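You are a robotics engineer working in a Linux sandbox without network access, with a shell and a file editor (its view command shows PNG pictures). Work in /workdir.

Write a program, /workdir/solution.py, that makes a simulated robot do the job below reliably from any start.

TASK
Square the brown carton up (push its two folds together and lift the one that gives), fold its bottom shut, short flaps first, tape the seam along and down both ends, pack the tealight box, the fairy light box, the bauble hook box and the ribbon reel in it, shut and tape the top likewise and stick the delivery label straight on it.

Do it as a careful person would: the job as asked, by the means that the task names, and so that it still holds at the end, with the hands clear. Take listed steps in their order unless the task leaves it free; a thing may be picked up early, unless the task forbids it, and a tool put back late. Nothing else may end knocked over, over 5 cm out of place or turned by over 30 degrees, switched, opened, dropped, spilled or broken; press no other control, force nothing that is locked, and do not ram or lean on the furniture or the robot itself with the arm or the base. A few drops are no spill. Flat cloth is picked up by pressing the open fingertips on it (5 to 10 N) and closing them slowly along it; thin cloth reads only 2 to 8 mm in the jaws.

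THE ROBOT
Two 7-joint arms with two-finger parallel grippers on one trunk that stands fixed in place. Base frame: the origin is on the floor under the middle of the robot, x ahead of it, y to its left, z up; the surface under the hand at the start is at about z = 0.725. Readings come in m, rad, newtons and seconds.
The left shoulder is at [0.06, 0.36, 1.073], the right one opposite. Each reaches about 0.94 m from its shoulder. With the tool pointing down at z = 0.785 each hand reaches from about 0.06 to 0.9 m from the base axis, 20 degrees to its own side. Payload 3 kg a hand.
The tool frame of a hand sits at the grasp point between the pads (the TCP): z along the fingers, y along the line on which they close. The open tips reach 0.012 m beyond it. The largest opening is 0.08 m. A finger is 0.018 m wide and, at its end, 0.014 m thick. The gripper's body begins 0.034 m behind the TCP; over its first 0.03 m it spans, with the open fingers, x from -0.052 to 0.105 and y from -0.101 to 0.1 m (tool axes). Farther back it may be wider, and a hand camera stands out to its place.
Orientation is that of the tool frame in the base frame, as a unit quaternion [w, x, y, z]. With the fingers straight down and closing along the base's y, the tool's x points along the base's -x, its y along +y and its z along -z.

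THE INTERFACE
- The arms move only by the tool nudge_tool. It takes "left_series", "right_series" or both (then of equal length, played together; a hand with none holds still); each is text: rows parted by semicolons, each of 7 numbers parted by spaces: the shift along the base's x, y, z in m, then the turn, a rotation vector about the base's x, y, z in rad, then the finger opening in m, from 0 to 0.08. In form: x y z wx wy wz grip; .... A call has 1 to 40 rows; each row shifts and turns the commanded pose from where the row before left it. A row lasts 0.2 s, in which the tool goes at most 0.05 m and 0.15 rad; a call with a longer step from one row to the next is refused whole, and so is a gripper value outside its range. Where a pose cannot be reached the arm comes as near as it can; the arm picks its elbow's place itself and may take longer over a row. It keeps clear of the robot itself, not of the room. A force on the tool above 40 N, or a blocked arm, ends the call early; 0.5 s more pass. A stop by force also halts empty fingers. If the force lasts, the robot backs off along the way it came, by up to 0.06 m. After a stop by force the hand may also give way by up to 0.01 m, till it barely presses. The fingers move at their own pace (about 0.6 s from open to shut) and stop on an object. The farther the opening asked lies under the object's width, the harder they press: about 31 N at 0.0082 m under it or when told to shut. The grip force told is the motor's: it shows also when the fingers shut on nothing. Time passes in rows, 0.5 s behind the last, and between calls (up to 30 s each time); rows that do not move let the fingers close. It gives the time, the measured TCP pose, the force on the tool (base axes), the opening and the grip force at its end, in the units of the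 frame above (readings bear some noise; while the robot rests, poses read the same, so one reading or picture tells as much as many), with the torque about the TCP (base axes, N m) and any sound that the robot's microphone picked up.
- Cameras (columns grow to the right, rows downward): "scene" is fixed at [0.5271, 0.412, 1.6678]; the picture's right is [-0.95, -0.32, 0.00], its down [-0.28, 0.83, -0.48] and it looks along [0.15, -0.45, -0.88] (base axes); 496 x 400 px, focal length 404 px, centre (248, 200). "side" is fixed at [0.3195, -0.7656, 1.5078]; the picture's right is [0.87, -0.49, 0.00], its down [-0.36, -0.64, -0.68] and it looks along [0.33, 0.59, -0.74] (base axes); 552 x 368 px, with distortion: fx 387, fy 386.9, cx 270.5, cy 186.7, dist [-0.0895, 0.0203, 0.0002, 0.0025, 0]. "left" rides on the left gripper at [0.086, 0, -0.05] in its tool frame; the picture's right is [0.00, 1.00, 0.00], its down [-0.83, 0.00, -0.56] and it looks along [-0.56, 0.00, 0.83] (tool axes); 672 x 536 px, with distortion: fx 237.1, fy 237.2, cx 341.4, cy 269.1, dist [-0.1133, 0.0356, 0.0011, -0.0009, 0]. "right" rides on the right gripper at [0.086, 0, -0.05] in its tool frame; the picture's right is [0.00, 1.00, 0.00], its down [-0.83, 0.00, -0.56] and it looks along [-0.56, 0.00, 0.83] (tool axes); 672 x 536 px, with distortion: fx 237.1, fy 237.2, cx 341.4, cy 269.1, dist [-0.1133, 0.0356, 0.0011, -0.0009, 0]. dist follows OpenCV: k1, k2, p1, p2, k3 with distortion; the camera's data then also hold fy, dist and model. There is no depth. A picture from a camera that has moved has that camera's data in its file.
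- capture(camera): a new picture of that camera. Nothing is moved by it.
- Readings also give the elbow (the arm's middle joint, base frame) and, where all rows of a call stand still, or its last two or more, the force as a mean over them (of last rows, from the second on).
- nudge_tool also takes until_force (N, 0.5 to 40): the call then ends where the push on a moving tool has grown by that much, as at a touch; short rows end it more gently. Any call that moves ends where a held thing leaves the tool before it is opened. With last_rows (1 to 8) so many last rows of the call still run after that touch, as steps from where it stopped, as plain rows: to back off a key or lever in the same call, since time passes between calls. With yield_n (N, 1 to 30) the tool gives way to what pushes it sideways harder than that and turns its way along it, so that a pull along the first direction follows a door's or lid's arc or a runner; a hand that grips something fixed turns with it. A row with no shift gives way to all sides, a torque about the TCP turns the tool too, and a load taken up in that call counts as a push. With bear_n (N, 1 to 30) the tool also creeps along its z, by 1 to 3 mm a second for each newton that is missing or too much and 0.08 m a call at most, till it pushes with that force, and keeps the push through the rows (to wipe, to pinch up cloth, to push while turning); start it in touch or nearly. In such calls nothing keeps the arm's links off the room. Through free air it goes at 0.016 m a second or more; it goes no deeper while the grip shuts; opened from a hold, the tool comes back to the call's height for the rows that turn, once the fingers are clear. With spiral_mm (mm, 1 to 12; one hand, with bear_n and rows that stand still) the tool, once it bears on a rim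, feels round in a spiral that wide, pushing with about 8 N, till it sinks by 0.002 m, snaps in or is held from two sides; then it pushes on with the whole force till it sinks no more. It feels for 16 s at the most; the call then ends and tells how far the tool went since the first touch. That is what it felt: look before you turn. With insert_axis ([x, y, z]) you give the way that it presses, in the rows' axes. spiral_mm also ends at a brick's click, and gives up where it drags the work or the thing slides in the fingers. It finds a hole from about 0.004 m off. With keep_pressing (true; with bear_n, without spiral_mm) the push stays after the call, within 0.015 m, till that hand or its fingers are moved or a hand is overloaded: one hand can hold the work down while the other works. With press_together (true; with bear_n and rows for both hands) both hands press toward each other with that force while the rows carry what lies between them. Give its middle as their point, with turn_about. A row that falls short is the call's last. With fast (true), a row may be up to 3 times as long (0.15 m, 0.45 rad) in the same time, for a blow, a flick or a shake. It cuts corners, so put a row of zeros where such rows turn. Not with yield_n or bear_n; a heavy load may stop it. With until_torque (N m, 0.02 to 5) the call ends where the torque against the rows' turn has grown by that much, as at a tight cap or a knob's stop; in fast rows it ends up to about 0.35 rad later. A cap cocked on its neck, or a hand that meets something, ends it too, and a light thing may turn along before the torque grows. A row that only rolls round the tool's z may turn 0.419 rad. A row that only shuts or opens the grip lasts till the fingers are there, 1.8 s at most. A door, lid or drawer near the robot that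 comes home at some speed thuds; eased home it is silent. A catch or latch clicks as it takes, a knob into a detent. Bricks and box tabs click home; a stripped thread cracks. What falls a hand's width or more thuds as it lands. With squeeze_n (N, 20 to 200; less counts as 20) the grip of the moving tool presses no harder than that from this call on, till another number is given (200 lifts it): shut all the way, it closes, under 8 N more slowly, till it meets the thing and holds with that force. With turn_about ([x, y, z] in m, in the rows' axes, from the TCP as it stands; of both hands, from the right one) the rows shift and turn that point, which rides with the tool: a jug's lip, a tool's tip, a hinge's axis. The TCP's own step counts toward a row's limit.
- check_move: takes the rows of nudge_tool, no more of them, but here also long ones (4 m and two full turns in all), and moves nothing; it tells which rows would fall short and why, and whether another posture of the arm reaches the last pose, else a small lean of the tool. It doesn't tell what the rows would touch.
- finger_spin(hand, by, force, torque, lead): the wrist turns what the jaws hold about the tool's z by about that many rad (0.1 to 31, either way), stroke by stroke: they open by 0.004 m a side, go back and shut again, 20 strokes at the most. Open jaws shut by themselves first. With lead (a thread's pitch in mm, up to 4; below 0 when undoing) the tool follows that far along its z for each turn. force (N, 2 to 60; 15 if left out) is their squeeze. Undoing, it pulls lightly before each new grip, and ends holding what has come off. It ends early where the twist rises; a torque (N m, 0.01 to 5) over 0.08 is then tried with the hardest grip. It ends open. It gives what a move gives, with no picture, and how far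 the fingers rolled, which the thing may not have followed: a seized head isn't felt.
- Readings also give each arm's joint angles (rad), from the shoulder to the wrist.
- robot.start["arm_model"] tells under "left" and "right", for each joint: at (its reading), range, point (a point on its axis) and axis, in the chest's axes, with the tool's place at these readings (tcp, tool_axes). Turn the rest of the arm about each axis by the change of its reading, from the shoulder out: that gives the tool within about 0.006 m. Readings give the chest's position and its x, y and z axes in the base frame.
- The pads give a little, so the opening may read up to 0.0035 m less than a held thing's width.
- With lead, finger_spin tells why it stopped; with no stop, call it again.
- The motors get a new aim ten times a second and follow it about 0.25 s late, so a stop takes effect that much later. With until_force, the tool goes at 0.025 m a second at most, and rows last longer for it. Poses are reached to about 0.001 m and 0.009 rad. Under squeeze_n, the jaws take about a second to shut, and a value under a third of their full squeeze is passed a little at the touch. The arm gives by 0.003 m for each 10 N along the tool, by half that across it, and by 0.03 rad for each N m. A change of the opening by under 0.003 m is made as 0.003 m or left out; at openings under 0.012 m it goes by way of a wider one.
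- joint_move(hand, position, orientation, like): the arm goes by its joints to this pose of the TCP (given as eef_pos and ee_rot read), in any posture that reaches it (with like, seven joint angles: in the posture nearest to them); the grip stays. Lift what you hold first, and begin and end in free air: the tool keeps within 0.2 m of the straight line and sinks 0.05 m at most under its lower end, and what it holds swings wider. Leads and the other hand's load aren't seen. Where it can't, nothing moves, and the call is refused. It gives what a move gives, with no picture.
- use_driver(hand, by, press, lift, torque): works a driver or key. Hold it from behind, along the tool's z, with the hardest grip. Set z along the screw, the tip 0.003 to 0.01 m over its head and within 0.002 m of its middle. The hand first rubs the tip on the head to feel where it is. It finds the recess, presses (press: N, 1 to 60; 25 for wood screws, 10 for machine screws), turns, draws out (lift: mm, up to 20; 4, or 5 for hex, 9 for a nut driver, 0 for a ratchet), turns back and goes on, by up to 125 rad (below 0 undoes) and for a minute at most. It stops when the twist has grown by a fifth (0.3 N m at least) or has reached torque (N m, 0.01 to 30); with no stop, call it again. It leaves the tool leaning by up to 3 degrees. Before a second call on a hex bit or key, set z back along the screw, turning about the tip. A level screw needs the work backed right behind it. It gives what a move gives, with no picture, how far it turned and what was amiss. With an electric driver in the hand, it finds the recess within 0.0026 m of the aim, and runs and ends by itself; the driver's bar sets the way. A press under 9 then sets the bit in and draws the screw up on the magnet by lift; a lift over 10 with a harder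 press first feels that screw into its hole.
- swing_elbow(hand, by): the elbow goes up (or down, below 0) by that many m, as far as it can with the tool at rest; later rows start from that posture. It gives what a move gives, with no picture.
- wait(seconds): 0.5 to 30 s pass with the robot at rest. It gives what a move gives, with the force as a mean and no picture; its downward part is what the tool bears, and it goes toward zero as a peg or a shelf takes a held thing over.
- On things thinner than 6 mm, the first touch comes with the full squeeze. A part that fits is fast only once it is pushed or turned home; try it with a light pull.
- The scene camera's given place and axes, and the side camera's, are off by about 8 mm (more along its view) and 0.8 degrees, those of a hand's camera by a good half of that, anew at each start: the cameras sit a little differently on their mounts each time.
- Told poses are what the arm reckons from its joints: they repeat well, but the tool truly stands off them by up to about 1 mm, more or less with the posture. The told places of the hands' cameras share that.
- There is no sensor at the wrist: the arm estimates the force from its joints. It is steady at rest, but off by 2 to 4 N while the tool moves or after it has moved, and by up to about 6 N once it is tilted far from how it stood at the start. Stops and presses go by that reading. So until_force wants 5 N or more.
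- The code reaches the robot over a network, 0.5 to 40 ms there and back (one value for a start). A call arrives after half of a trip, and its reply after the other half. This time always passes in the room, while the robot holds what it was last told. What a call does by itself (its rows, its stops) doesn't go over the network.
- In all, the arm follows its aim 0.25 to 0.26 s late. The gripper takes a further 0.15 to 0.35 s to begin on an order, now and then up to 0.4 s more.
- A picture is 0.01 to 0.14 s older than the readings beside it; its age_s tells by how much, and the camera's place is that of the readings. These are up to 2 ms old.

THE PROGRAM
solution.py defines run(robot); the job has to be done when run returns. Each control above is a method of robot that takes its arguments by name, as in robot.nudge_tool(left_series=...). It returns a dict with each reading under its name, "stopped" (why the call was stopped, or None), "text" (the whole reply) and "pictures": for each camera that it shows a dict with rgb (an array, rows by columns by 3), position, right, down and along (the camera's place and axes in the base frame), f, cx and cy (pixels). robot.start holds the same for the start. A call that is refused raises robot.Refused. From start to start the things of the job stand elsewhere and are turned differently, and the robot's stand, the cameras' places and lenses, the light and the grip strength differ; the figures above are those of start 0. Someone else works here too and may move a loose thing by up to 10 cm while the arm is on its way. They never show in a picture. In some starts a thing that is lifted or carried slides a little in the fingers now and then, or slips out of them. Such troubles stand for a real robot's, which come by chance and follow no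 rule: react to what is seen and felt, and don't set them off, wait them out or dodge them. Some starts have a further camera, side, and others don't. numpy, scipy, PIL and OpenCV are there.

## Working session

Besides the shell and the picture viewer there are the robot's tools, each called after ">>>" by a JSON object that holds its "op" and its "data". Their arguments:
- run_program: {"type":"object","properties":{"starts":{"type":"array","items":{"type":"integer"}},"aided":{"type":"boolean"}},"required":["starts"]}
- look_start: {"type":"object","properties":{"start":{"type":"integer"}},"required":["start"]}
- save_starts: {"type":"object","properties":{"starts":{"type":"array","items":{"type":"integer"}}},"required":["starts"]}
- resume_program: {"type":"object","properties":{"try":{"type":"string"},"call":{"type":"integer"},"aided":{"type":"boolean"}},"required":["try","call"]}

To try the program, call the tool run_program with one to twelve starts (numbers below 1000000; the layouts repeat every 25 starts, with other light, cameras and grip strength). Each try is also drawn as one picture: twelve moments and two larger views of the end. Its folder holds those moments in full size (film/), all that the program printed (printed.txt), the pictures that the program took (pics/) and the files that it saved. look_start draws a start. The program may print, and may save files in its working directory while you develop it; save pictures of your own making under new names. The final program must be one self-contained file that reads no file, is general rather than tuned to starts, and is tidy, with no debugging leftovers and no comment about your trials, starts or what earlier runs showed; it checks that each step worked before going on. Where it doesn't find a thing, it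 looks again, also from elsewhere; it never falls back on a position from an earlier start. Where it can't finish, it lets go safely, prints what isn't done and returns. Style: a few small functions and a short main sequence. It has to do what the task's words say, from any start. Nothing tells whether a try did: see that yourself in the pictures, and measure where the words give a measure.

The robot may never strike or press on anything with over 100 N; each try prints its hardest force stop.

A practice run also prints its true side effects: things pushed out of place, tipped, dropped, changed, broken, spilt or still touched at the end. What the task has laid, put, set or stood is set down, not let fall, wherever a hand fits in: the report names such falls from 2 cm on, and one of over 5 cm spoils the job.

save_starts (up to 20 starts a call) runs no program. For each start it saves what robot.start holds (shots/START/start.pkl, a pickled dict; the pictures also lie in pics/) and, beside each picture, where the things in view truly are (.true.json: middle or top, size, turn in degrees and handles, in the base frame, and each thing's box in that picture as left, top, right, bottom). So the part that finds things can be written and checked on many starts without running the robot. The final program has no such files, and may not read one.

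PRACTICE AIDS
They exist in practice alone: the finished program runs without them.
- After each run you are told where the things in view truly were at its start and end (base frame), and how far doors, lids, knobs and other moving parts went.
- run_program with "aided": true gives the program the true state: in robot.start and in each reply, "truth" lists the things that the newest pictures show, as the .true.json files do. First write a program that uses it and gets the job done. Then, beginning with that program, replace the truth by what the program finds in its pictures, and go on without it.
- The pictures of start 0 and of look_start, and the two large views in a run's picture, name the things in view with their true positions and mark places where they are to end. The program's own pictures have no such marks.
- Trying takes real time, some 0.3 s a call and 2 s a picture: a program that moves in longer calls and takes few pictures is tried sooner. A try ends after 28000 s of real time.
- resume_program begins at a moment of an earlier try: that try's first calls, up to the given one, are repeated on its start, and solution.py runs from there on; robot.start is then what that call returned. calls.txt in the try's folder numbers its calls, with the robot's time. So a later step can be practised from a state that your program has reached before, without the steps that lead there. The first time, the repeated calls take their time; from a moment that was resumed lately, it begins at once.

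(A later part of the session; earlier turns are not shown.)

```bash
cd /workdir && cat mk.sh && wc -l src/* && cat src/1_core.py src/2_shapes.py
```

```text
#!/bin/bash
# mk.sh sight main [run stage [stop]]
cd /workdir; cat src/1_core.py src/2_shapes.py src/3_${1:-truth}.py src/4_steps.py src/5_${2:-dev}.py > solution.py
python3 - "$@" <<'P'
import sys,base64,pickle,glob
a=sys.argv[1:]; s=open('/workdir/solution.py').read()
if len(a)>3 and a[2]!='-':
    f=glob.glob(f'/workdir/runs/{a[2]}*/stage{int(a[3]):02d}.pkl')[0]; b=open(f,'rb').read()
    s=s.replace('RESUME = None','RESUME = '+repr(base64.b64encode(b))); print('resume',f.split('/')[-2],'call',pickle.loads(b)['calls'])
if len(a)>4: s=s.replace('STOP = None','STOP = '+a[4])
open('/workdir/solution.py','w').write(s)
P
python3 -m py_compile solution.py && wc -l solution.py
  189 src/1_core.py
  108 src/2_shapes.py
   76 src/3_truth.py
  505 src/4_steps.py
   30 src/5_dev.py
   18 src/5_x.py
  926 total
"""Square a flat carton up, tape its bottom, pack four goods in it, tape its top and label it.

Lengths are in metres and angles in degrees. A spot is (x, y, yaw) on the table; the steps give their
poses in the frame of the spot at which the hand cameras have just seen the thing.
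"""
import itertools
from collections import namedtuple

import cv2
import numpy as np
from scipy.spatial.transform import Rotation

X, Y, Z = np.eye(3)
DOWN = np.diag([-1.0, 1.0, -1.0])
SIDE = {'left': 1, 'right': -1}
TABLE = 0.725
TIP = 0.012                      # fingertips beyond the grasp point
FINGER = 0.009                   # half the width of a finger
SHOULDER = np.array([0.06, 0.36, 1.073])
WORK = np.array([0.635, -0.14, -6.0])    # where both hands reach all round the carton

Pose = namedtuple('Pose', 'p R grip')


class Trouble(Exception):
    """A move or a step did not go as planned."""


# ---------------------------------------------------------------- geometry

def vec(*values):
    return np.array(values, float)


def sin(angle):
    return np.sin(np.radians(angle))


def cos(angle):
    return np.cos(np.radians(angle))


def rot(axis, angle):
    return cv2.Rodrigues(np.radians(angle) * np.asarray(axis, float))[0]


def wrap(angle, period=360):
    return (angle + period / 2) % period - period / 2


def aim(yaw, lean=0, toward=0):
    """Fingers down and turned by yaw, the wrist leaning toward the given compass direction."""
    return rot(rot(Z, toward) @ Y, lean) @ rot(Z, yaw) @ DOWN


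def tip(point, R, grip=None):
    """The pose that has its fingertips at the point."""
    return Pose(np.asarray(point, float) - TIP * R[:, 2], R, grip)


def shifted(pose, by, grip=None):
    return Pose(pose.p + by, pose.R, pose.grip if grip is None else grip)


def at(spot, points):
    """Points given in the frame of a spot, in the base frame."""
    return np.asarray(points) @ rot(Z, spot[2]).T + vec(spot[0], spot[1], 0)


def seen_from(spot, points):
    """Points given in the base frame, in the frame of a spot."""
    return (np.asarray(points) - vec(spot[0], spot[1], 0)) @ rot(Z, spot[2])


def placed(spot, pose):
    return Pose(at(spot, pose.p), rot(Z, spot[2]) @ pose.R, pose.grip)


def apart(spot, other):
    """How far two spots differ, a turn counting as its arc at 0.1 m."""
    return np.hypot(*(spot[:2] - other[:2])) + 0.1 * abs(np.radians(wrap(spot[2] - other[2])))


def swing_and_twist(hand, R):
    """Split an orientation into a lean from straight down and a roll within the wrist's range."""
    axis = np.cross(-Z, R[:, 2])
    lean = np.degrees(np.arctan2(np.linalg.norm(axis), -R[2, 2]))
    swing = axis * lean / max(np.linalg.norm(axis), 1e-9)
    rest = rot(swing, -1) @ R @ DOWN
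    middle = SIDE[hand] * (-60 + 0.75 * lean)
    return np.r_[swing, middle + wrap(np.degrees(np.arctan2(rest[1, 0], rest[0, 0])) - middle)]


def between(hand, start, end, count):
    """Evenly spaced poses from start to end that never roll the wrist past its stop."""
    first, last = swing_and_twist(hand, start.R), swing_and_twist(hand, end.R)
    for share in np.linspace(0, 1, count + 1)[1:]:
        turn = first + share * (last - first)
        yield Pose(start.p + share * (end.p - start.p), rot(turn[:3], 1) @ aim(turn[3]), end.grip)


# ---------------------------------------------------------------- moving

class Arms:
    """Plays lists of poses on one arm or on both together."""

    def __init__(self, robot):
        self.robot = robot
        self.readings = robot.start
        self.heard = ''
        self.goal = {hand: self.pose(hand)._replace(grip=0.08) for hand in SIDE}

    def pose(self, hand):
        w, x, y, z = self.readings[hand + '_ee_rot']
        return Pose(np.array(self.readings[hand + '_eef_pos']), Rotation.from_quat([x, y, z, w]).as_matrix(), None)

    def force(self, hand):
        return np.array(self.readings[hand + '_ft_force'])

    def width(self, hand):
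        return self.readings[hand + '_width']

    def note(self, reply):
        self.readings = reply
        self.heard += ' '.join(line for line in reply['text'].split('\n') if 'heard' in line)

    def wait(self, seconds):
        self.note(self.robot.wait(seconds=seconds))

    def paths(self, ways, step, turn):
        """Cut the ways into rows of the same number, each path starting at the present goal."""
        paths = {hand: [self.goal[hand]] for hand in ways}
        for ends in itertools.zip_longest(*ways.values()):
            legs, count = {}, 1
            for hand, end in zip(ways, ends):
                start = paths[hand][-1]
                end = start if end is None else end._replace(grip=start.grip if end.grip is None else end.grip)
                change = swing_and_twist(hand, end.R) - swing_and_twist(hand, start.R)
                angle = np.linalg.norm(change[:3]) + abs(change[3])
                count = max(count, np.linalg.norm(end.p - start.p) / step, angle / turn)
                legs[hand] = (start, end)
            for hand, leg in legs.items():
                paths[hand] += between(hand, *leg, int(np.ceil(count - 1e-6)))
        return paths

    @staticmethod
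    def series(paths):
        def row(a, b):
            turn = Rotation.from_matrix(b.R @ a.R.T).as_rotvec()
            return ' '.join(f'{value:.6f}' for value in (*(b.p - a.p), *turn, np.clip(b.grip, 0, 0.08)))
        return {hand + '_series': '; '.join(map(row, path, path[1:])) for hand, path in paths.items()}

    def move(self, spot=(0, 0, 0), left=(), right=(), step=0.045, turn=8, **options):
        """Follow the poses, given in the frame of the spot. Returns whether a touch ended the move."""
        ways = {hand: [placed(spot, pose) for pose in way] for hand, way in zip(SIDE, (left, right)) if way}
        paths = self.paths(ways, step, turn)
        for first in range(0, len(next(iter(paths.values()))) - 1, 40):
            part = {hand: path[first:first + 41] for hand, path in paths.items()}
            self.note(self.robot.nudge_tool(**self.series(part), **options))
            reply = self.readings
            fault = reply['stopped'] or next((l for l in reply['text'].split('\n') if 'out of reach' in l), None)
            for hand, path in part.items():
                strayed = fault or 'bear_n' in options
                self.goal[hand] = self.pose(hand)._replace(grip=path[-1].grip) if strayed else path[-1]
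            if fault and 'until_force' in options and 'as much as was asked' in fault:
                return True
            if fault:
                raise Trouble(fault)
        return False

    def shift(self, hand, by, grip=None, **options):
        return self.move(**{hand: [shifted(self.goal[hand], by, grip)]}, **options)

    def grip(self, hand, opening, **options):
        self.shift(hand, 0 * Z, opening, **options)

    def route(self, hand, end, height):
        """Up to the height, across, and down to the end."""
        start = self.goal[hand]
        return [shifted(start, max(0, height - start.p[2]) * Z), shifted(end, max(0, height - end.p[2]) * Z), end]

    def travel(self, spot=(0, 0, 0), height=1.06, turn=8, **ends):
        self.move(turn=turn, **{hand: self.route(hand, placed(spot, end), height) for hand, end in ends.items()})

    def reaches(self, hand, way):
        paths = self.paths({hand: way}, step=0.25, turn=30)
        return 'every row is in reach' in self.robot.check_move(**self.series(paths))['text']


# ---------------------------------------------------------------- shapes
# A shape is a list of prisms, and a prism is an array of its two end polygons.

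CARD = 0.0035
LENGTH, WIDTH, HEIGHT, FLAP = 0.22, 0.15, 0.102, 0.0755     # from crease to crease
STEP = 0.004                     # the short flaps' creases lie this much nearer to the middle
FOLD = (LENGTH + WIDTH) / 2      # from the middle of the flat carton to either fold
GOODS = {'tealight box': (0.118, 0.042, 0.036), 'fairy light box': (0.085, 0.05, 0.04),
         'ribbon reel': (0.056, 0.056, 0.03), 'bauble hook box': (0.065, 0.045, 0.025)}
LABEL = (0.114, 0.076)
FEEDER = TABLE + 0.075
HANDLE = vec(-0.05, -0.017, TABLE + 0.029)                  # where the tape gun is gripped
ROLLER = vec(0.1388, -0.0512, TABLE + 0.029)
ROLLER_RADIUS = 0.012

# The squared carton turns about its cross axis by quarters; each stance has its own middle height.
ON_END, BOTTOM_UP, ON_OTHER_END, UPRIGHT = range(4)
MIDDLE = TABLE + vec(LENGTH / 2 + CARD, HEIGHT / 2 + FLAP, LENGTH / 2 + CARD, (HEIGHT + CARD) / 2)
OUTWARD = (-X, X, Y, -Y)         # near, far, left and right wall

# The hand as boxes in the tool frame: body, cable block, camera, camera stalk and wrist.
HAND = [((-0.02, -0.102, -0.06), (0.02, 0.102, -0.034)), ((-0.031, -0.102, -0.125), (0.031, 0.102, -0.06)),
        ((-0.052, -0.015, -0.08), (0, 0.015, -0.045)), ((0.068, -0.013, -0.075), (0.105, 0.013, -0.04)),
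        ((0, -0.013, -0.085), (0.105, 0.013, -0.06)), ((-0.055, -0.055, -0.3), (0.055, 0.055, -0.1))]


def slab(corner, a, b, c):
    ring = corner + np.array([0 * a, a, a + b, b])
    return np.array([ring, ring + c])


def block(x, y, z):
    """A box between the given limits."""
    return slab(vec(x[0], y[0], z[0]), (x[1] - x[0]) * X, (y[1] - y[0]) * Y, (z[1] - z[0]) * Z)


def drum(x, y, radius, z):
    angles = np.arange(0, 360, 18)
    return np.array([np.c_[x + radius * cos(angles), y + radius * sin(angles), 0 * angles + level] for level in z])


def flat_shape():
    long, short = HEIGHT / 2 + FLAP, HEIGHT / 2 + FLAP - STEP
    return [block((-long, long), (FOLD - LENGTH, FOLD), (TABLE, TABLE + CARD)),
            block((-long, long), (-FOLD, LENGTH - FOLD), (TABLE + 0.009, TABLE + 0.0125)),
            block((-short, short), (-FOLD, FOLD), (TABLE + 0.003, TABLE + 0.0085))]


def carton_shape(stance, shear, top, bottom):
    """The squared carton, given its flaps' angles as they lie round the end that is (or will next be) up."""
    shape = []
    for out, *angles in zip(OUTWARD, top, bottom):
        is_long = abs(out[1])
        along = np.cross(Z, out) * (LENGTH if is_long else WIDTH)
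        corner = out * (WIDTH if is_long else LENGTH) / 2 - along / 2
        half = HEIGHT / 2 - (0 if is_long else STEP)
        shape.append(slab(corner - half * Z, along, 2 * half * Z, CARD * out))
        for up, angle in zip((Z, -Z), angles):
            flap, face = up * cos(angle) - out * sin(angle), out * cos(angle) + up * sin(angle)
            shape.append(slab(corner + half * up + CARD / 2 * (out - face), along, FLAP * flap, CARD * face))
    skew = np.array([[cos(shear), 0, 0], [sin(shear), 1, 0], [0, 0, 1]])
    turn = rot(Y, -90) if stance in (ON_END, ON_OTHER_END) else np.eye(3)
    middle = MIDDLE[stance] if turn[2, 2] > 0.5 else TABLE + CARD + LENGTH / 2 * cos(shear)
    return [prism @ (turn @ skew).T + middle * Z for prism in shape]


def good_shape(name):
    length, width, height = GOODS[name]
    if length == width:
        return [drum(0, 0, width / 2, (TABLE, TABLE + height))]
    return [block((-length / 2, length / 2), (-width / 2, width / 2), (TABLE, TABLE + height))]


def gun_shape():
    return [block((-0.153, -0.03), (-0.028, -0.006), (TABLE + 0.014, TABLE + 0.044)),
            drum(0.0344, 0.0084, 0.0528, (TABLE + 0.005, TABLE + 0.053)),
            block((0.07, 0.151), (-0.063, -0.01), (TABLE, TABLE + 0.058))]


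def label_shape():
    return [block((-LABEL[0] / 2, LABEL[0] / 2), (-LABEL[1] / 2, LABEL[1] / 2), (FEEDER - 0.0002, FEEDER))]


def cloud(shape, spacing=0.012):
    """Points all over the shape's side faces and its two ends."""
    points = []
    for prism in shape:
        axis = prism.mean(axis=1, keepdims=True).repeat(prism.shape[1], axis=1)
        for inner, outer in ((prism[0], prism[1]), (axis[0], prism[0]), (axis[1], prism[1])):
            for a, b, c, d in zip(inner, outer, np.roll(inner, 1, 0), np.roll(outer, 1, 0)):
                u = np.linspace(0, 1, 2 + int(np.linalg.norm(b - a) / spacing))[:, None, None]
                v = np.linspace(0, 1, 2 + int(np.linalg.norm(d - b) / spacing))[None, :, None]
                points.append(((a + u * (b - a)) * (1 - v) + (c + u * (d - c)) * v).reshape(-1, 3))
    return np.unique(np.concatenate(points).round(3), axis=0)


def gap(points, boxes):
    """The least distance from the points to the boxes; negative where one is inside."""
    beyond = [np.maximum(low - points, points - high) for low, high in np.array(boxes)]
    return min((np.linalg.norm(np.maximum(d, 0), axis=1) + np.minimum(d.max(axis=1), 0)).min() for d in beyond)


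def hand_gap(pose, points):
    outer = pose.grip / 2 + 0.014
    fingers = [((-FINGER, -outer, -0.01), (FINGER, outer, TIP)), ((-0.011, -outer - 0.012, -0.034), (0.011, outer + 0.012, -0.01))]
    return gap((points - pose.p) @ pose.R, HAND + fingers)
```

```bash
cd /workdir && cat src/3_truth.py src/4_steps.py
```

```text
# ---------------------------------------------------------------- seeing (truth-backed, dev only)
import pickle


class Bench:
    """The arms and what is known about the things on the table."""

    def __init__(self, robot):
        self.robot, self.arms = robot, Arms(robot)
        self.spot = {}
        self.stance, self.shear = None, 0.0
        self.flaps, self.under = np.zeros(4), np.zeros(4)
        self.count = 0

    def shape(self, name):
        if name == 'carton':
            return flat_shape() if self.stance is None else carton_shape(self.stance, self.shear, self.flaps, self.under)
        return good_shape(name) if name in GOODS else gun_shape() if name == 'tape gun' else label_shape()

    def points(self, *but):
        return np.concatenate([at(spot, cloud(self.shape(name))) for name, spot in self.spot.items() if name not in but])

    def truth(self, hands, tag=''):
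        T, pics = {}, {}
        for cam in (*hands, 'scene'):
            reply = self.robot.capture(camera=cam)
            t = reply.get('truth') or []
            T.update({x['name']: x for x in t})
            pics[cam] = dict(reply['pictures'][cam])
        self.count += 1
        pickle.dump({'pics': pics, 'truth': T, 'tag': tag, 'stance': self.stance, 'goal': {h: tuple(g) for h, g in self.arms.goal.items()},
                     'under': self.under, 'flaps': self.flaps, 'readings': {k: v for k, v in self.arms.readings.items() if k.startswith(('left_', 'right_'))}},
                    open(f"look{self.count:03d}_{tag.replace(' ', '_')}.pkl", 'wb'))
        self.T = T
        return T

    def survey(self):
        for k, (x, y, z, yaw, lean) in enumerate(((0.56, 0.2, 1.06, 0, 0), (0.62, 0.12, 1.0, -70, 0), (0.55, 0.1, 0.98, 50, 10))):
            self.arms.move(left=[Pose(vec(x, y, z), aim(yaw, lean, 180), 0.08)], right=[Pose(vec(x, -y - 0.24, z), aim(-yaw, lean, 180), 0.08)])
            T = self.truth(SIDE, 'survey')
            for name in ('carton', 'tape gun', 'label', *GOODS):
                self.read(name, T)

    def read(self, name, T):
        if name != 'carton':
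            t = T.get({'tape gun': 'red tape gun', 'label': 'delivery label'}.get(name, name))
            if t: self.spot[name] = vec(*t['centre'][:2], t['yaw'] + (90 if name == 'label' else 0))
            return
        W = {n: T.get('brown carton ' + n) for n in ('left wall', 'back wall', 'right wall')}
        if self.stance is None:
            t = W['back wall']
            if t:
                yaw = T['brown carton']['yaw'] + 90 if 'brown carton' in T else np.degrees(np.arctan2(-t['axis'][1], -t['axis'][0]))
                self.spot[name] = vec(*(np.array(t['centre']) + rot(Z, yaw) @ vec(0, 0.075, 0))[:2], yaw)
            return
        f, b = T.get('brown carton'), W['back wall']
        if f and b:
            c = (np.array(f['centre']) + b['centre']) / 2
            d = np.array(f['centre']) - b['centre']
            yaw = wrap(np.degrees(np.arctan2(d[1], d[0])), 90)
            self.shear = 0
            if self.stance in (BOTTOM_UP, UPRIGHT): yaw = wrap(f['yaw'], 90)
            self.spot[name] = vec(c[0], c[1], yaw)
            print('   carton', self.stance, c.round(4), round(yaw, 1), 'theta', 180 - b['now'], 'tilt', f['tilt'], self.flap_text(T))
        else:
            print('   carton not listed', bool(f), bool(b))

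    def flap_text(self, T):
        return ' '.join(f"{n.split()[2][0]}{n.split()[3][0]}={t['now']:.0f}" for n, t in sorted(T.items()) if 'flap' in n and abs(t['now']) > 1)

    def look(self, name, *hands):
        """Find the thing again with these hands' cameras; returns its spot."""
        self.read(name, self.truth(hands, name))
        return self.spot[name]


# ---------------------------------------------------------------- common moves

def park(bench, *hands):
    bench.arms.travel(**{hand: Pose(vec(0.52, -0.08 + 0.36 * SIDE[hand], 1.08), DOWN, 0.08) for hand in hands})


def approach(bench, name, height=1.06, **hover):
    """Bring the hands to poses near the thing and look, until it is seen to have stayed where it was."""
    for _ in range(4):
        spot = bench.spot[name]
        bench.arms.travel(spot, height, **hover)
        if apart(spot, bench.look(name, *hover)) < 0.012:
            return bench.spot[name]
        height = 0
    raise Trouble(f'the {name} keeps moving')


def inspect_carton(bench):
    """Look at the squared carton from both sides."""
    level = MIDDLE[bench.stance] + 0.23
    return approach(bench, 'carton', **{hand: tip((-0.02, 0.21 * s, level), aim(-90 * s, 12, 90 * s), 0.08)
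                                        for hand, s in SIDE.items()})


def both(pose_of, *args):
    """Mirrored ways for the two hands, from a function of the side and each of the values."""
    return {hand: [pose_of(s, *values) for values in zip(*args)] for hand, s in SIDE.items()}


# ---------------------------------------------------------------- squaring the carton

def room_to_open(spot, others):
    """How much room the flat carton and the hands at its folds have at a spot."""
    zones = [((-0.128, -FOLD, 0), (0.128, FOLD, 2)), ((-0.105, -FOLD - 0.045, 0), (0.105, FOLD + 0.035, 2)),
             ((-0.02, -FOLD - 0.085, 0), (0.02, FOLD + 0.04, 2))]
    return gap(seen_from(spot, others), zones)


def make_room(bench):
    """Slide the flat carton, under the fingertips, to where both its folds are free."""
    arms = bench.arms
    for _ in range(4):
        others = bench.points('carton')
        spots = [WORK * (1, 1, 0) + offset for offset in itertools.product((0.005, 0.025), np.arange(-0.08, 0.1, 0.01), range(-12, 13, 4))]
        goal = max(spots, key=lambda spot: min(room_to_open(spot, others), 0.03) - 0.05 * apart(spot, WORK))
        if apart(bench.spot['carton'], goal) < 0.04 and room_to_open(bench.spot['carton'], others) > min(room_to_open(goal, others), 0.02) - 0.01:
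            return
        press = tip((0, -0.035, TABLE + 0.025), DOWN, 0.08)
        spot = approach(bench, 'carton', 0.95, right=shifted(press, 0.18 * Z))
        arms.move(spot, right=[press])
        arms.shift('right', -0.025 * Z, until_force=6)
        press.p[2] = arms.goal['right'].p[2]
        arms.move(spot + 1.05 * (goal - spot), right=[press], step=0.008, turn=2, bear_n=8)
        arms.shift('right', 0.22 * Z)
        print('   drag goal', goal.round(3), 'room', round(room_to_open(goal, others), 3), 'got', bench.look('carton', 'right').round(3))


def on_folds(opening, rise, left_lean, right_lean, slide, lift, squeeze):
    """A finger edge of each hand in the groove of a fold, for a carton opened and tipped by these angles."""
    hinge = vec(0, FOLD - LENGTH + slide, TABLE + CARD + lift)
    left = hinge + LENGTH * vec(0, cos(rise), sin(rise)) + 0.0023 * max(0, cos(opening)) * Z
    right = hinge + WIDTH * vec(0, -cos(opening - rise), sin(opening - rise))
    right -= vec(0, 0.001 * sin(opening), 0.0025 * max(0, cos(opening)))
    inward = squeeze * (right - left) / np.linalg.norm(right - left)
    poses = []
    for point, R in ((left + inward, aim(90, left_lean, 90)), (right - inward, aim(-90, right_lean, -90))):
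        poses.append(tip(point - FINGER * R[:, 0], R, 0.05))
    return poses


def follow_folds(arms, keys, first_spot, last_spot=None, step=0.01):
    keys = np.array(keys, float)
    shares = np.linspace(0, 1, 5 * len(keys) - 4)[1:]
    ways = []
    for share in shares:
        key = [np.interp(share, np.linspace(0, 1, len(keys)), column) for column in keys.T]
        spot = first_spot if last_spot is None else first_spot + share * (last_spot - first_spot)
        ways.append([placed(spot, pose) for pose in on_folds(*key)])
    arms.move(left=[left for left, _ in ways], right=[right for _, right in ways], step=step, turn=3)


def open_up(bench):
    """Push the folds together, lift the one that gives, bend the corners past square and stand the carton on end."""
    arms = bench.arms
    left, right = on_folds(2, 0, 15, 15, 0, 0, -0.007)
    spot = approach(bench, 'carton', 0.95, left=shifted(left, 0.13 * Z), right=shifted(right, 0.13 * Z))
    arms.move(spot, left=[shifted(left, 0.008 * Z)], right=[shifted(right, 0.008 * Z)], step=0.03)
    for hand in SIDE:
        arms.shift(hand, -0.016 * Z, until_force=6, step=0.002)
        print('   table', hand, round(arms.goal[hand].p[2] - TABLE - FINGER * sin(15) - TIP * cos(15), 4), arms.force(hand))
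        arms.shift(hand, 0.002 * Z)
    arms.move(spot, left=[left], right=[right], step=0.003)
    for opening, squeeze in ((2, 0.006), (6, 0.006), (6, 0.012), (10, 0.009), (15, 0.005)):
        left, right = on_folds(opening, 0, 15, 15, 0, 0, squeeze)
        arms.move(spot, left=[left], right=[right], step=0.003)
        print('   open', opening, arms.force('left'), arms.force('right'))
    raised, bent = (35, 0, 15, 15, 0, 0.045, 0.002), (135, 43, 80, 32, -0.04, 0.008, 0.002)
    follow_folds(arms, [(15, 0, 15, 15, 0, 0, 0.005), (35, 0, 15, 15, 0, 0.008, 0.002), raised], spot)
    goal = vec(*at(WORK, 0.0365 * Y)[:2], WORK[2])
    follow_folds(arms, [raised, (55, 0, 37, 15, -0.02, 0.045, 0.002), (85, 14, 55, 21, -0.04, 0.03, 0.002),
                        (110, 25, 73, 25, -0.04, 0.015, 0.002), bent], spot, goal)
    arms.wait(20)
    print('   bent', arms.force('left'), arms.force('right'))
    follow_folds(arms, [bent, (115, 62, 45, 48, 0, 0.008, 0.002), (100, 74, 25, 58, 0.03, 0.003, 0.002),
                        (90, 78, 15, 58, 0.04, 0.0005, 0.002), (84, 76, 15, 56, 0.04, 0.0005, 0.002)], goal)
    left, right = arms.goal['left'], arms.goal['right']
    arms.move(left=[shifted(left, vec(0, 0.02, 0.03))], right=[shifted(right, vec(0, -0.025, 0.02))], step=0.01)
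    arms.move(left=[shifted(left, vec(0, 0.08, 0.06))], right=[shifted(right, vec(0, -0.06, 0.13))])
    bench.stance, bench.spot['carton'] = ON_END, WORK.copy()
    inspect_carton(bench)


# For each stance: the hands' roll at the start, the grip from the carton's middle, and the wrists' lean.
ROLLS = {ON_END: (-90, vec(0, 0, 0.046), 0), BOTTOM_UP: (-35, vec(-0.046, 0, 0), 0),
         ON_OTHER_END: (-90, vec(-0.033, 0, 0.046), 18)}


def roll_over(bench):
    """Take the carton by its long walls between both hands, turn it by a quarter and set it down."""
    arms = bench.arms
    start, offset, lean = ROLLS[bench.stance]

    def clasp(side, point, turned, spare):
        reach = WIDTH / 2 + CARD + FINGER * sin(lean) + spare
        return tip(point + side * reach * Y, rot(Y, start + turned) @ aim(90 * side, 90 - lean, 90 * side), 0.06)

    first = MIDDLE[bench.stance] * Z + offset
    last = MIDDLE[bench.stance + 1] * Z + rot(Y, 90) @ offset
    spot = approach(bench, 'carton', **{hand: clasp(s, first + 0.06 * Z, 0, 0.08) for hand, s in SIDE.items()})
    arms.move(spot, **both(clasp, [first], [0], [0.025]))
    arms.move(spot, **both(clasp, [first], [0], [-0.0035]), step=0.005)
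    print('   clasp', arms.force('left'), arms.force('right'))
    if arms.force('left')[1] - arms.force('right')[1] < 4:
        raise Trouble('the hands did not meet the carton')
    high = [vec(point[0], 0, TABLE + 0.225) for point in (first, last)]
    arms.move(spot, **both(clasp, high[:1], [0], [-0.0035]), step=0.02)
    arms.move(WORK, **both(clasp, [high[1], last + 0.015 * Z], [90, 90], [-0.0035] * 2), step=0.02, turn=6)
    print('   turned', arms.force('left'), arms.force('right'))
    arms.move(WORK, **both(clasp, [last - 0.0005 * Z] * 2, [90, 90], [-0.0035, 0.015]), step=0.005)
    arms.move(WORK, **both(clasp, [last + 0.03 * Z], [90], [0.07]))
    bench.stance, bench.spot['carton'] = bench.stance + 1, WORK.copy()
    if bench.stance == ON_OTHER_END:
        bench.flaps, bench.under = bench.under, bench.flaps
    inspect_carton(bench)


# ---------------------------------------------------------------- flaps

def rim(bench):
    """The height of the long flaps' creases."""
    return MIDDLE[bench.stance] + HEIGHT / 2


def on_flap(bench, out, angle, radius, R, grip, inside=False):
    """The fingertips against a flap that stands at the angle (0 upright, 90 shut), so far from its crease."""
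    is_long = abs(out[1])
    crease = out * (WIDTH if is_long else LENGTH) / 2 + (rim(bench) - (0 if is_long else STEP)) * Z
    face = (out * cos(angle) + Z * sin(angle)) * (-1 if inside else 1)
    bulk = FINGER * abs(face @ R[:, 0]) + (0.012 + grip / 2) * abs(face @ R[:, 1]) + (0 if inside else CARD / 2)
    return tip(crease + radius * (Z * cos(angle) - out * sin(angle)) + bulk * face, R, grip)


def from_side(side, lean):
    return aim(-90 * side, lean, 90 * side)


def from_end(side):
    """The left hand works the near short flap and the right hand the far one."""
    return aim(0, 25, 180) if side > 0 else aim(180, 5, 180)


def sweep(bench, pose_of, first, last, back, hold):
    """Both hands swing a pair of flaps, so that their pushes cancel, and hold them until the creases have set."""
    arms = bench.arms
    spot = approach(bench, 'carton', **{hand: shifted(pose_of(s, first), 0.09 * Z) for hand, s in SIDE.items()})
    arms.move(spot, **both(pose_of, [first]))
    arms.move(spot, **both(pose_of, np.linspace(first, last, 18)[1:]), step=0.012)
    print('   swept', arms.force('left'), arms.force('right'))
    arms.wait(hold)
    arms.move(spot, **both(pose_of, np.linspace(last, back, 6)[1:]), step=0.02)
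    arms.move(**{hand: [shifted(arms.goal[hand], 0.09 * Z)] for hand in SIDE})


def spread_long_flaps(bench):
    sweep(bench, lambda s, angle: on_flap(bench, s * Y, angle, 0.062, from_side(s, 18), 0.04, True), 12, -100, -35, 3)


def spread_short_flaps(bench):
    sweep(bench, lambda s, angle: on_flap(bench, -s * X, angle, 0.06, from_end(s), 0, True), 12, -85, -25, 5)


def fold_short_flaps(bench, first):
    def push(side, angle):
        return on_flap(bench, -side * X, angle, np.interp(angle, (20, 115), (0.058, 0.045)), from_end(side), 0)
    sweep(bench, push, first, 108, 35, 15)


def fold_long_flaps(bench):
    """The right hand keeps both short flaps down until the left has folded a long one over them."""
    arms = bench.arms

    def push(side, angle, lean=45):
        return on_flap(bench, side * Y, angle, np.interp(angle, (30, 90), (0.059, 0.045)), from_side(side, lean), 0.05)

    def beside(side):
        return [shifted(push(side, -62), vec(0, 0.05 * side, 0.06)), shifted(push(side, -62), vec(0, 0.02 * side, -0.004))]

    hold = tip((0, -0.045, rim(bench) - 0.002), aim(90), 0.08)
    spot = approach(bench, 'carton', left=shifted(beside(1)[0], 0.06 * Z), right=shifted(hold, 0.12 * Z))
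    arms.move(spot, right=[shifted(hold, 0.055 * Z)], left=beside(1))
    arms.move(spot, right=[hold], step=0.01)
    print('   hold', arms.force('right'))
    arms.move(spot, left=[push(1, angle) for angle in range(-62, 59, 6)], step=0.01)
    arms.move(spot, right=[shifted(hold, 0.1 * Z), shifted(beside(-1)[0], 0.06 * Z), *beside(-1)])
    arms.move(spot, left=[push(1, angle, np.interp(angle, (58, 90), (45, 8))) for angle in range(62, 91, 4)], step=0.01)
    arms.shift('left', -0.004 * Z, step=0.003)
    print('   A down', arms.force('left'))
    arms.move(spot, right=[push(-1, angle) for angle in range(-62, 95, 6)], step=0.01)
    arms.wait(8)
    arms.move(spot, **both(lambda s, angle: push(s, angle, 8 if s > 0 else 45), range(90, 19, -10)), step=0.012)
    arms.move(**{hand: [shifted(arms.goal[hand], vec(0, 0.06 * s, 0.08))] for hand, s in SIDE.items()})


def shut_flaps(bench, short_from):
    fold_short_flaps(bench, short_from)
    inspect_carton(bench)
    fold_long_flaps(bench)
    inspect_carton(bench)


# ---------------------------------------------------------------- tape

def take_gun(bench):
    arms = bench.arms
    grasp = Pose(HANDLE, DOWN, 0.06)
    spot = approach(bench, 'tape gun', right=shifted(grasp, 0.14 * Z))
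    arms.move(spot, right=[shifted(grasp, 0.04 * Z), grasp], step=0.03)
    arms.grip('right', 0, squeeze_n=200)
    arms.shift('right', 0.02 * Z, step=0.02)
    arms.shift('right', 0.18 * Z)
    print('   gun', arms.width('right'), arms.force('right'), arms.readings['right_moment'])


def put_gun_back(bench):
    arms = bench.arms
    spot, grasp = bench.spot['tape gun'], Pose(HANDLE, DOWN, None)
    arms.move(turn=6, right=[shifted(arms.goal['right'], (rim(bench) + 0.26 - arms.goal['right'].p[2]) * Z)])
    arms.move(WORK, right=[with_gun((-0.03, -0.3, rim(bench) + 0.03), 0)], turn=6)
    arms.move(spot, right=[shifted(grasp, 0.22 * Z), shifted(grasp, 0.02 * Z)], turn=6)
    arms.move(spot, right=[shifted(grasp, 0.0005 * Z)], step=0.005)
    arms.grip('right', 0.06)
    arms.shift('right', 0.15 * Z)
    bench.look('tape gun', 'right')


def with_gun(point, tilt):
    """The pose that has the gun's roller at the point, its nose swung from straight down toward the robot."""
    R = rot(Y, tilt) @ aim(-90, 90, -90)
    return Pose(np.asarray(point, float) - R @ DOWN @ (ROLLER - HANDLE), R, None)


def run_tape(bench):
    """Up the far wall, along the seam and down the near wall, while the left hand holds the flaps shut."""
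    arms = bench.arms
    top, end = rim(bench) + CARD / 2, LENGTH / 2 + CARD
    R = aim(0, 12, 180)

    def press(angle):
        radius = np.interp(angle, (35, 90), (0.058, 0.05))
        half = WIDTH / 2 - radius * sin(angle) + CARD / 2 * cos(angle)
        return tip((-0.058, 0, rim(bench) + radius * cos(angle) + CARD / 2 * sin(angle)), R, min(0.08, 2 * half))

    def roll(step, *path):
        arms.move(spot, right=[with_gun((x, 0, top + z), tilt) for x, z, tilt in path], step=step)
        print('   roll', path[-1], arms.force('right'), arms.readings['right_moment'][1], arms.width('right'), arms.heard)
        arms.heard = ''

    arms.move(bench.spot['carton'], right=[with_gun((end + 0.02, -0.26, top + 0.05), 10)], turn=6)
    spot = approach(bench, 'carton', left=shifted(press(35), 0.07 * Z))
    arms.move(spot, left=[press(35)])
    arms.move(spot, left=[press(angle) for angle in range(40, 91, 5)], step=0.006)
    arms.shift('left', -0.008 * Z, step=0.003)
    print('   pressed', arms.force('left'))
    arms.move(spot, right=[with_gun((end + 0.035, y, top + z), 10) for y, z in ((-0.12, 0.045), (0, 0.025), (0, -0.05))])
    roll(0.005, (end + 0.005, -0.05, 10))
    roll(0.005, (end + 0.005, 0, 10))
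    roll(0.004, *[(end + 0.005 * cos(a), 0.011 * sin(a), 10) for a in (30, 60, 90)], (end - 0.005, 0.01, 5), (end - 0.015, 0.007, -5))
    roll(0.005, (end - 0.04, 0.007, -15))
    arms.move(spot, left=[shifted(press(90), 0.05 * Z), tip((-0.05, 0.22, top + 0.09), R)])
    roll(0.008, (0, 0.007, -20), (0.008 - end, 0.008, -20))
    steady = tip((0.06, 0.05, top - 0.004), from_side(1, 12), 0.04)
    arms.move(spot, left=[shifted(steady, vec(0, 0.15, 0.08)), shifted(steady, 0.06 * Z), shifted(steady, 0.014 * Z)])
    arms.move(spot, left=[steady], step=0.004)
    print('   steady', arms.force('left'))
    roll(0.004, (-end, 0.011, -20), (-end - 0.006, 0.01, -35), (-end - 0.012, 0.006, -50), (-end - 0.012, -0.002, -50), (-end - 0.005, -0.004, -50))
    roll(0.005, (-end - 0.005, -0.05, -50))
    roll(0.005, (-end - 0.005, -0.05, -40), (-end - 0.009, -0.05, -30))
    roll(0.005, (-end - 0.05, -0.05, -30))
    arms.move(spot, left=[shifted(steady, 0.1 * Z)])
    park(bench, 'left')


def tape(bench):
    take_gun(bench)
    run_tape(bench)
    put_gun_back(bench)
    inspect_carton(bench)


# ---------------------------------------------------------------- goods

# Where each good goes: how far from its middle it is held and with what lean it is picked up;
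# then the fingertips in the carton, the lean about the jaws' line and the lean along the carton.
Slot = namedtuple('Slot', 'offset pick_lean point lean tilt')
SLOTS = {'tealight box': Slot(0.03, 8, (0.029, -0.026, TABLE + 0.057), 22, 19),
         'fairy light box': Slot(0.025, 3, (-0.031, -0.024, TABLE + 0.058), 22, -19),
         'ribbon reel': Slot(0, 20, (0, -0.034, TABLE + 0.066), 20, 0),
         'bauble hook box': Slot(0, 3, (0, 0.024, TABLE + 0.062), 3, 0)}
Grasp = namedtuple('Grasp', 'hand pose width')


def grasp_on(name, hand, turn, lean, tilt=0, offset=0, depth=0.011):
    """A pinch on the top of a good, in its own frame, with the hand camera raised by the lean."""
    length, width, height = GOODS[name]
    width = length if turn % 180 == 90 else width
    R = rot(Z, turn) @ rot(X, tilt) @ aim(0, lean)
    point = rot(Z, turn) @ vec(-offset, 0, TABLE + height - depth)
    return Grasp(hand, tip(point, R, min(0.08, width + 0.026)), width)


def stretch(hand, pose):
    """The distance from the shoulder to the wrist."""
    return np.linalg.norm(pose.p - 0.21 * pose.R[:, 2] - SHOULDER * (1, SIDE[hand], 1))


def feasible(grasps, spot, others):
    """Those of the grasps on a good at the spot that are within reach and have room, with that room."""
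    for grasp in grasps:
        pose = placed(spot, grasp.pose)
        twist = swing_and_twist(grasp.hand, pose.R)[3] * SIDE[grasp.hand]
        if stretch(grasp.hand, pose) < 0.775 and -215 < twist < 95:
            room = hand_gap(pose, others)
            if room > 0.002:
                yield grasp, min(room, 0.012)


def turns_for(name, quarters):
    length, width, _ = GOODS[name]
    return range(0, 360, 20 if length == width else 90 if quarters and length < 0.07 else 180)


def packing_grasps(name):
    return [grasp_on(name, 'left', turn, SLOTS[name].pick_lean, offset=SLOTS[name].offset) for turn in turns_for(name, False)]


def carrying_grasps(name):
    """All kinds of grasp, the plainest first."""
    depth = GOODS[name][2] / 2
    return [grasp_on(name, hand, turn, lean, tilt, depth=depth) for tilt in (0, 12, -12) for lean in (0, 15, 25, 35, 45)
            for hand in SIDE for turn in turns_for(name, True)]


def obstacles(bench, name):
    """Points on all other things, and on whatever may stand behind the goods."""
    back = max(0.9, at(bench.spot[name], cloud(good_shape(name)))[:, 0].max()) + 0.02
    board = slab(vec(back, bench.spot[name][1] - 0.2, TABLE), 0.4 * Y, vec(0.1, 0, 0.25), 0.001 * X)
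    return np.concatenate([bench.points(name), cloud([board], 0.02)])


def choose_grasp(bench, name, grasps):
    spot = bench.spot[name]
    options = sorted(feasible(grasps, spot, obstacles(bench, name)), key=lambda option: -option[1])
    for grasp, _ in options[:12]:
        pose = placed(spot, grasp.pose)
        if bench.arms.reaches(grasp.hand, bench.arms.route(grasp.hand, pose, 0.98)):
            return grasp
    return None


def pick(bench, name, grasp):
    arms, hand = bench.arms, grasp.hand
    spot = approach(bench, name, 0.98, **{hand: shifted(grasp.pose, 0.1 * Z)})
    arms.move(spot, **{hand: [shifted(grasp.pose, 0.03 * Z), grasp.pose]}, step=0.025)
    arms.grip(hand, 0, squeeze_n=25)
    arms.shift(hand, 0.05 * Z, step=0.025)
    print('   picked', name, arms.width(hand), grasp.width)
    if abs(arms.width(hand) - grasp.width) > 0.006:
        raise Trouble(f'the {name} is not in the hand')


def free_spot(bench, name, grasp):
    """A spot on the table that the carrying hand reaches and from which the good can be packed."""
    others, here = bench.points(name), bench.spot[name]
    length, width, _ = GOODS[name]
    outline = [((-length / 2, -width / 2, 0), (length / 2, width / 2, 2))]
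    spots = [vec(x, y, here[2] + turn) for x in np.arange(0.58, 0.8, 0.03) for y in np.arange(0.1, 0.37, 0.03)
             for turn in range(-90, 91, 30)]
    for spot in sorted(spots, key=lambda spot: apart(spot, here) - 0.5 * spot[1]):
        if gap(seen_from(spot, others), outline) > 0.025 and all(
                any(room > 0.008 for _, room in feasible(grasps, spot, others)) for grasps in ([grasp], packing_grasps(name))):
            return spot
    return None


def bring_near(bench, name):
    """Move a good that cannot be packed from where it lies."""
    arms = bench.arms
    if any(feasible(packing_grasps(name), bench.spot[name], obstacles(bench, name))):
        return
    grasp = choose_grasp(bench, name, carrying_grasps(name))
    if grasp is None:
        raise Trouble(f'the {name} cannot be gripped')
    hand = grasp.hand
    level = grasp._replace(pose=grasp.pose)
    goal = free_spot(bench, name, level)
    print('   bring', name, hand, swing_and_twist(hand, placed(bench.spot[name], grasp.pose).R).round(), goal)
    if goal is None:
        raise Trouble(f'there is no room for the {name}')
    park(bench, 'left' if hand == 'right' else 'right')
    pick(bench, name, grasp)
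    arms.travel(goal, TABLE + 0.12, **{hand: shifted(level.pose, 0.012 * Z, 0)})
    arms.shift(hand, -0.02 * Z, until_force=6, step=0.004)
    arms.grip(hand, grasp.pose.grip)
    arms.shift(hand, 0.12 * Z)
    bench.spot[name] = goal
    print('   now at', bench.look(name, hand).round(3))


def pack(bench, name):
    arms, slot = bench.arms, SLOTS[name]
    bring_near(bench, name)
    grasp = choose_grasp(bench, name, packing_grasps(name))
    if grasp is None:
        raise Trouble(f'the {name} cannot be gripped')
    pick(bench, name, grasp)
    pose = tip(slot.point, rot(Y, -slot.tilt) @ aim(90, slot.lean, 90))
    spot = approach(bench, 'carton', 0.98, left=shifted(pose, 0.17 * Z))
    arms.move(spot, left=[shifted(pose, 0.04 * Z)], step=0.03)
    arms.move(spot, left=[pose], step=0.01)
    print('   in', arms.force('left'), {k: bench.truth(['left'], 'held').get(name, {}).get(k) for k in ('centre',)}, bench.T.get(name, {}).get('foot_top_z'))
    arms.grip('left', grasp.width + 0.014)
    arms.move(spot, left=[shifted(pose, 0.04 * Z)], step=0.015)
    arms.move(spot, left=[shifted(pose, 0.17 * Z)])
    t = bench.truth(['left'], 'packed').get(name)
    print('   packed', t and (seen_from(spot, t['centre']).round(3), t['yaw'], t['tilt'], t['foot_top_z']), arms.heard); arms.heard = ''
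    del bench.spot[name]


# ---------------------------------------------------------------- label

def flat_hand(point, slope, grip=None):
    """Fingers one above the other, pointing along x and down by the slope."""
    return tip(point, aim(90, 90 - slope, 180), grip)


def peel_label(bench):
    arms = bench.arms
    end = vec(-LABEL[0] / 2, 0, FEEDER)
    spot = approach(bench, 'label', right=flat_hand(end + (-0.04, 0, 0.11), 55, 0.03))
    arms.move(spot, right=[flat_hand(end + (-0.03, 0, 0), 33)])
    arms.move(spot, right=[flat_hand(end + (0.014, 0, 0), 33), flat_hand(end + (0.019, 0, 0.007), 33)], step=0.008)
    arms.grip('right', 0, squeeze_n=200)
    arms.move(spot, right=[flat_hand(end + (-0.002, 0, 0.08), 33)], step=0.005)
    arms.move(spot, right=[flat_hand(end + (-0.03, 0, 0.16), 33)], step=0.02)
    t = bench.truth(['right'], 'label held').get('delivery label')
    print('   label', arms.width('right'), t and (seen_from(spot, t['centre']).round(3), t['yaw'], t['tilt']))


def stick_label(bench):
    arms = bench.arms
    top, strip = rim(bench) + CARD / 2, LABEL[0] / 3
    far = vec(LABEL[0] / 2 - 0.02, 0.03, top)

    def lay(share):
        slopes = vec(52 * (1 - share) ** 2, 46 * (1 - share), 35 + 15 * share)
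        back = vec(strip, strip, 0.02) @ np.c_[-cos(slopes), 0 * slopes, sin(slopes)]
        return flat_hand(far + back, slopes[2])

    pin = tip(far + (-0.012, 0.022, 0.002), aim(90, 70, 90), 0)
    arms.travel(bench.spot['carton'], top + 0.15, right=shifted(lay(0), 0.05 * Z))
    spot = approach(bench, 'carton', left=shifted(pin, vec(0, 0.12, 0.05)))
    arms.move(spot, right=[lay(0)], step=0.02)
    arms.move(spot, right=[lay(share) for share in np.linspace(0.125, 1, 8)], step=0.004)
    bench.truth(SIDE, 'laid')
    arms.move(spot, left=[shifted(pin, 0.025 * Z)], step=0.03)
    arms.move(spot, left=[pin], step=0.004)
    print('   pinned', arms.force('left'))
    arms.grip('right', 0.008)
    arms.move(spot, right=[shifted(lay(1), vec(-0.03, 0, 0.018)), shifted(lay(1), vec(-0.07, 0, 0.065))], step=0.005)
    bench.truth(SIDE, 'let go')
    arms.move(spot, left=[shifted(pin, 0.03 * Z), shifted(pin, vec(0, 0.15, 0.08))])
    park(bench, 'left')
    dab = tip(far * (0, 1, 1), aim(0), 0.035)
    arms.travel(spot, top + 0.1, right=shifted(dab, vec(far[0] - strip / 2, 0, 0.03)))
    for k in range(3):
        x = far[0] - strip * (k + 0.5)
        arms.move(spot, right=[shifted(dab, vec(x, 0, z)) for z in (0.03, 0.008)], step=0.02)
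        arms.move(spot, right=[shifted(dab, vec(x, 0, z)) for z in (-0.004, -0.004)], step=0.004)
        print('   dab', arms.force('right'))
        arms.shift('right', 0.034 * Z)
    inspect_carton(bench)
    t = bench.T.get('delivery label')
    print('   label', t and (seen_from(bench.spot['carton'], t['centre']).round(3), t['yaw'], t['tilt'], t['foot_top_z']))
```

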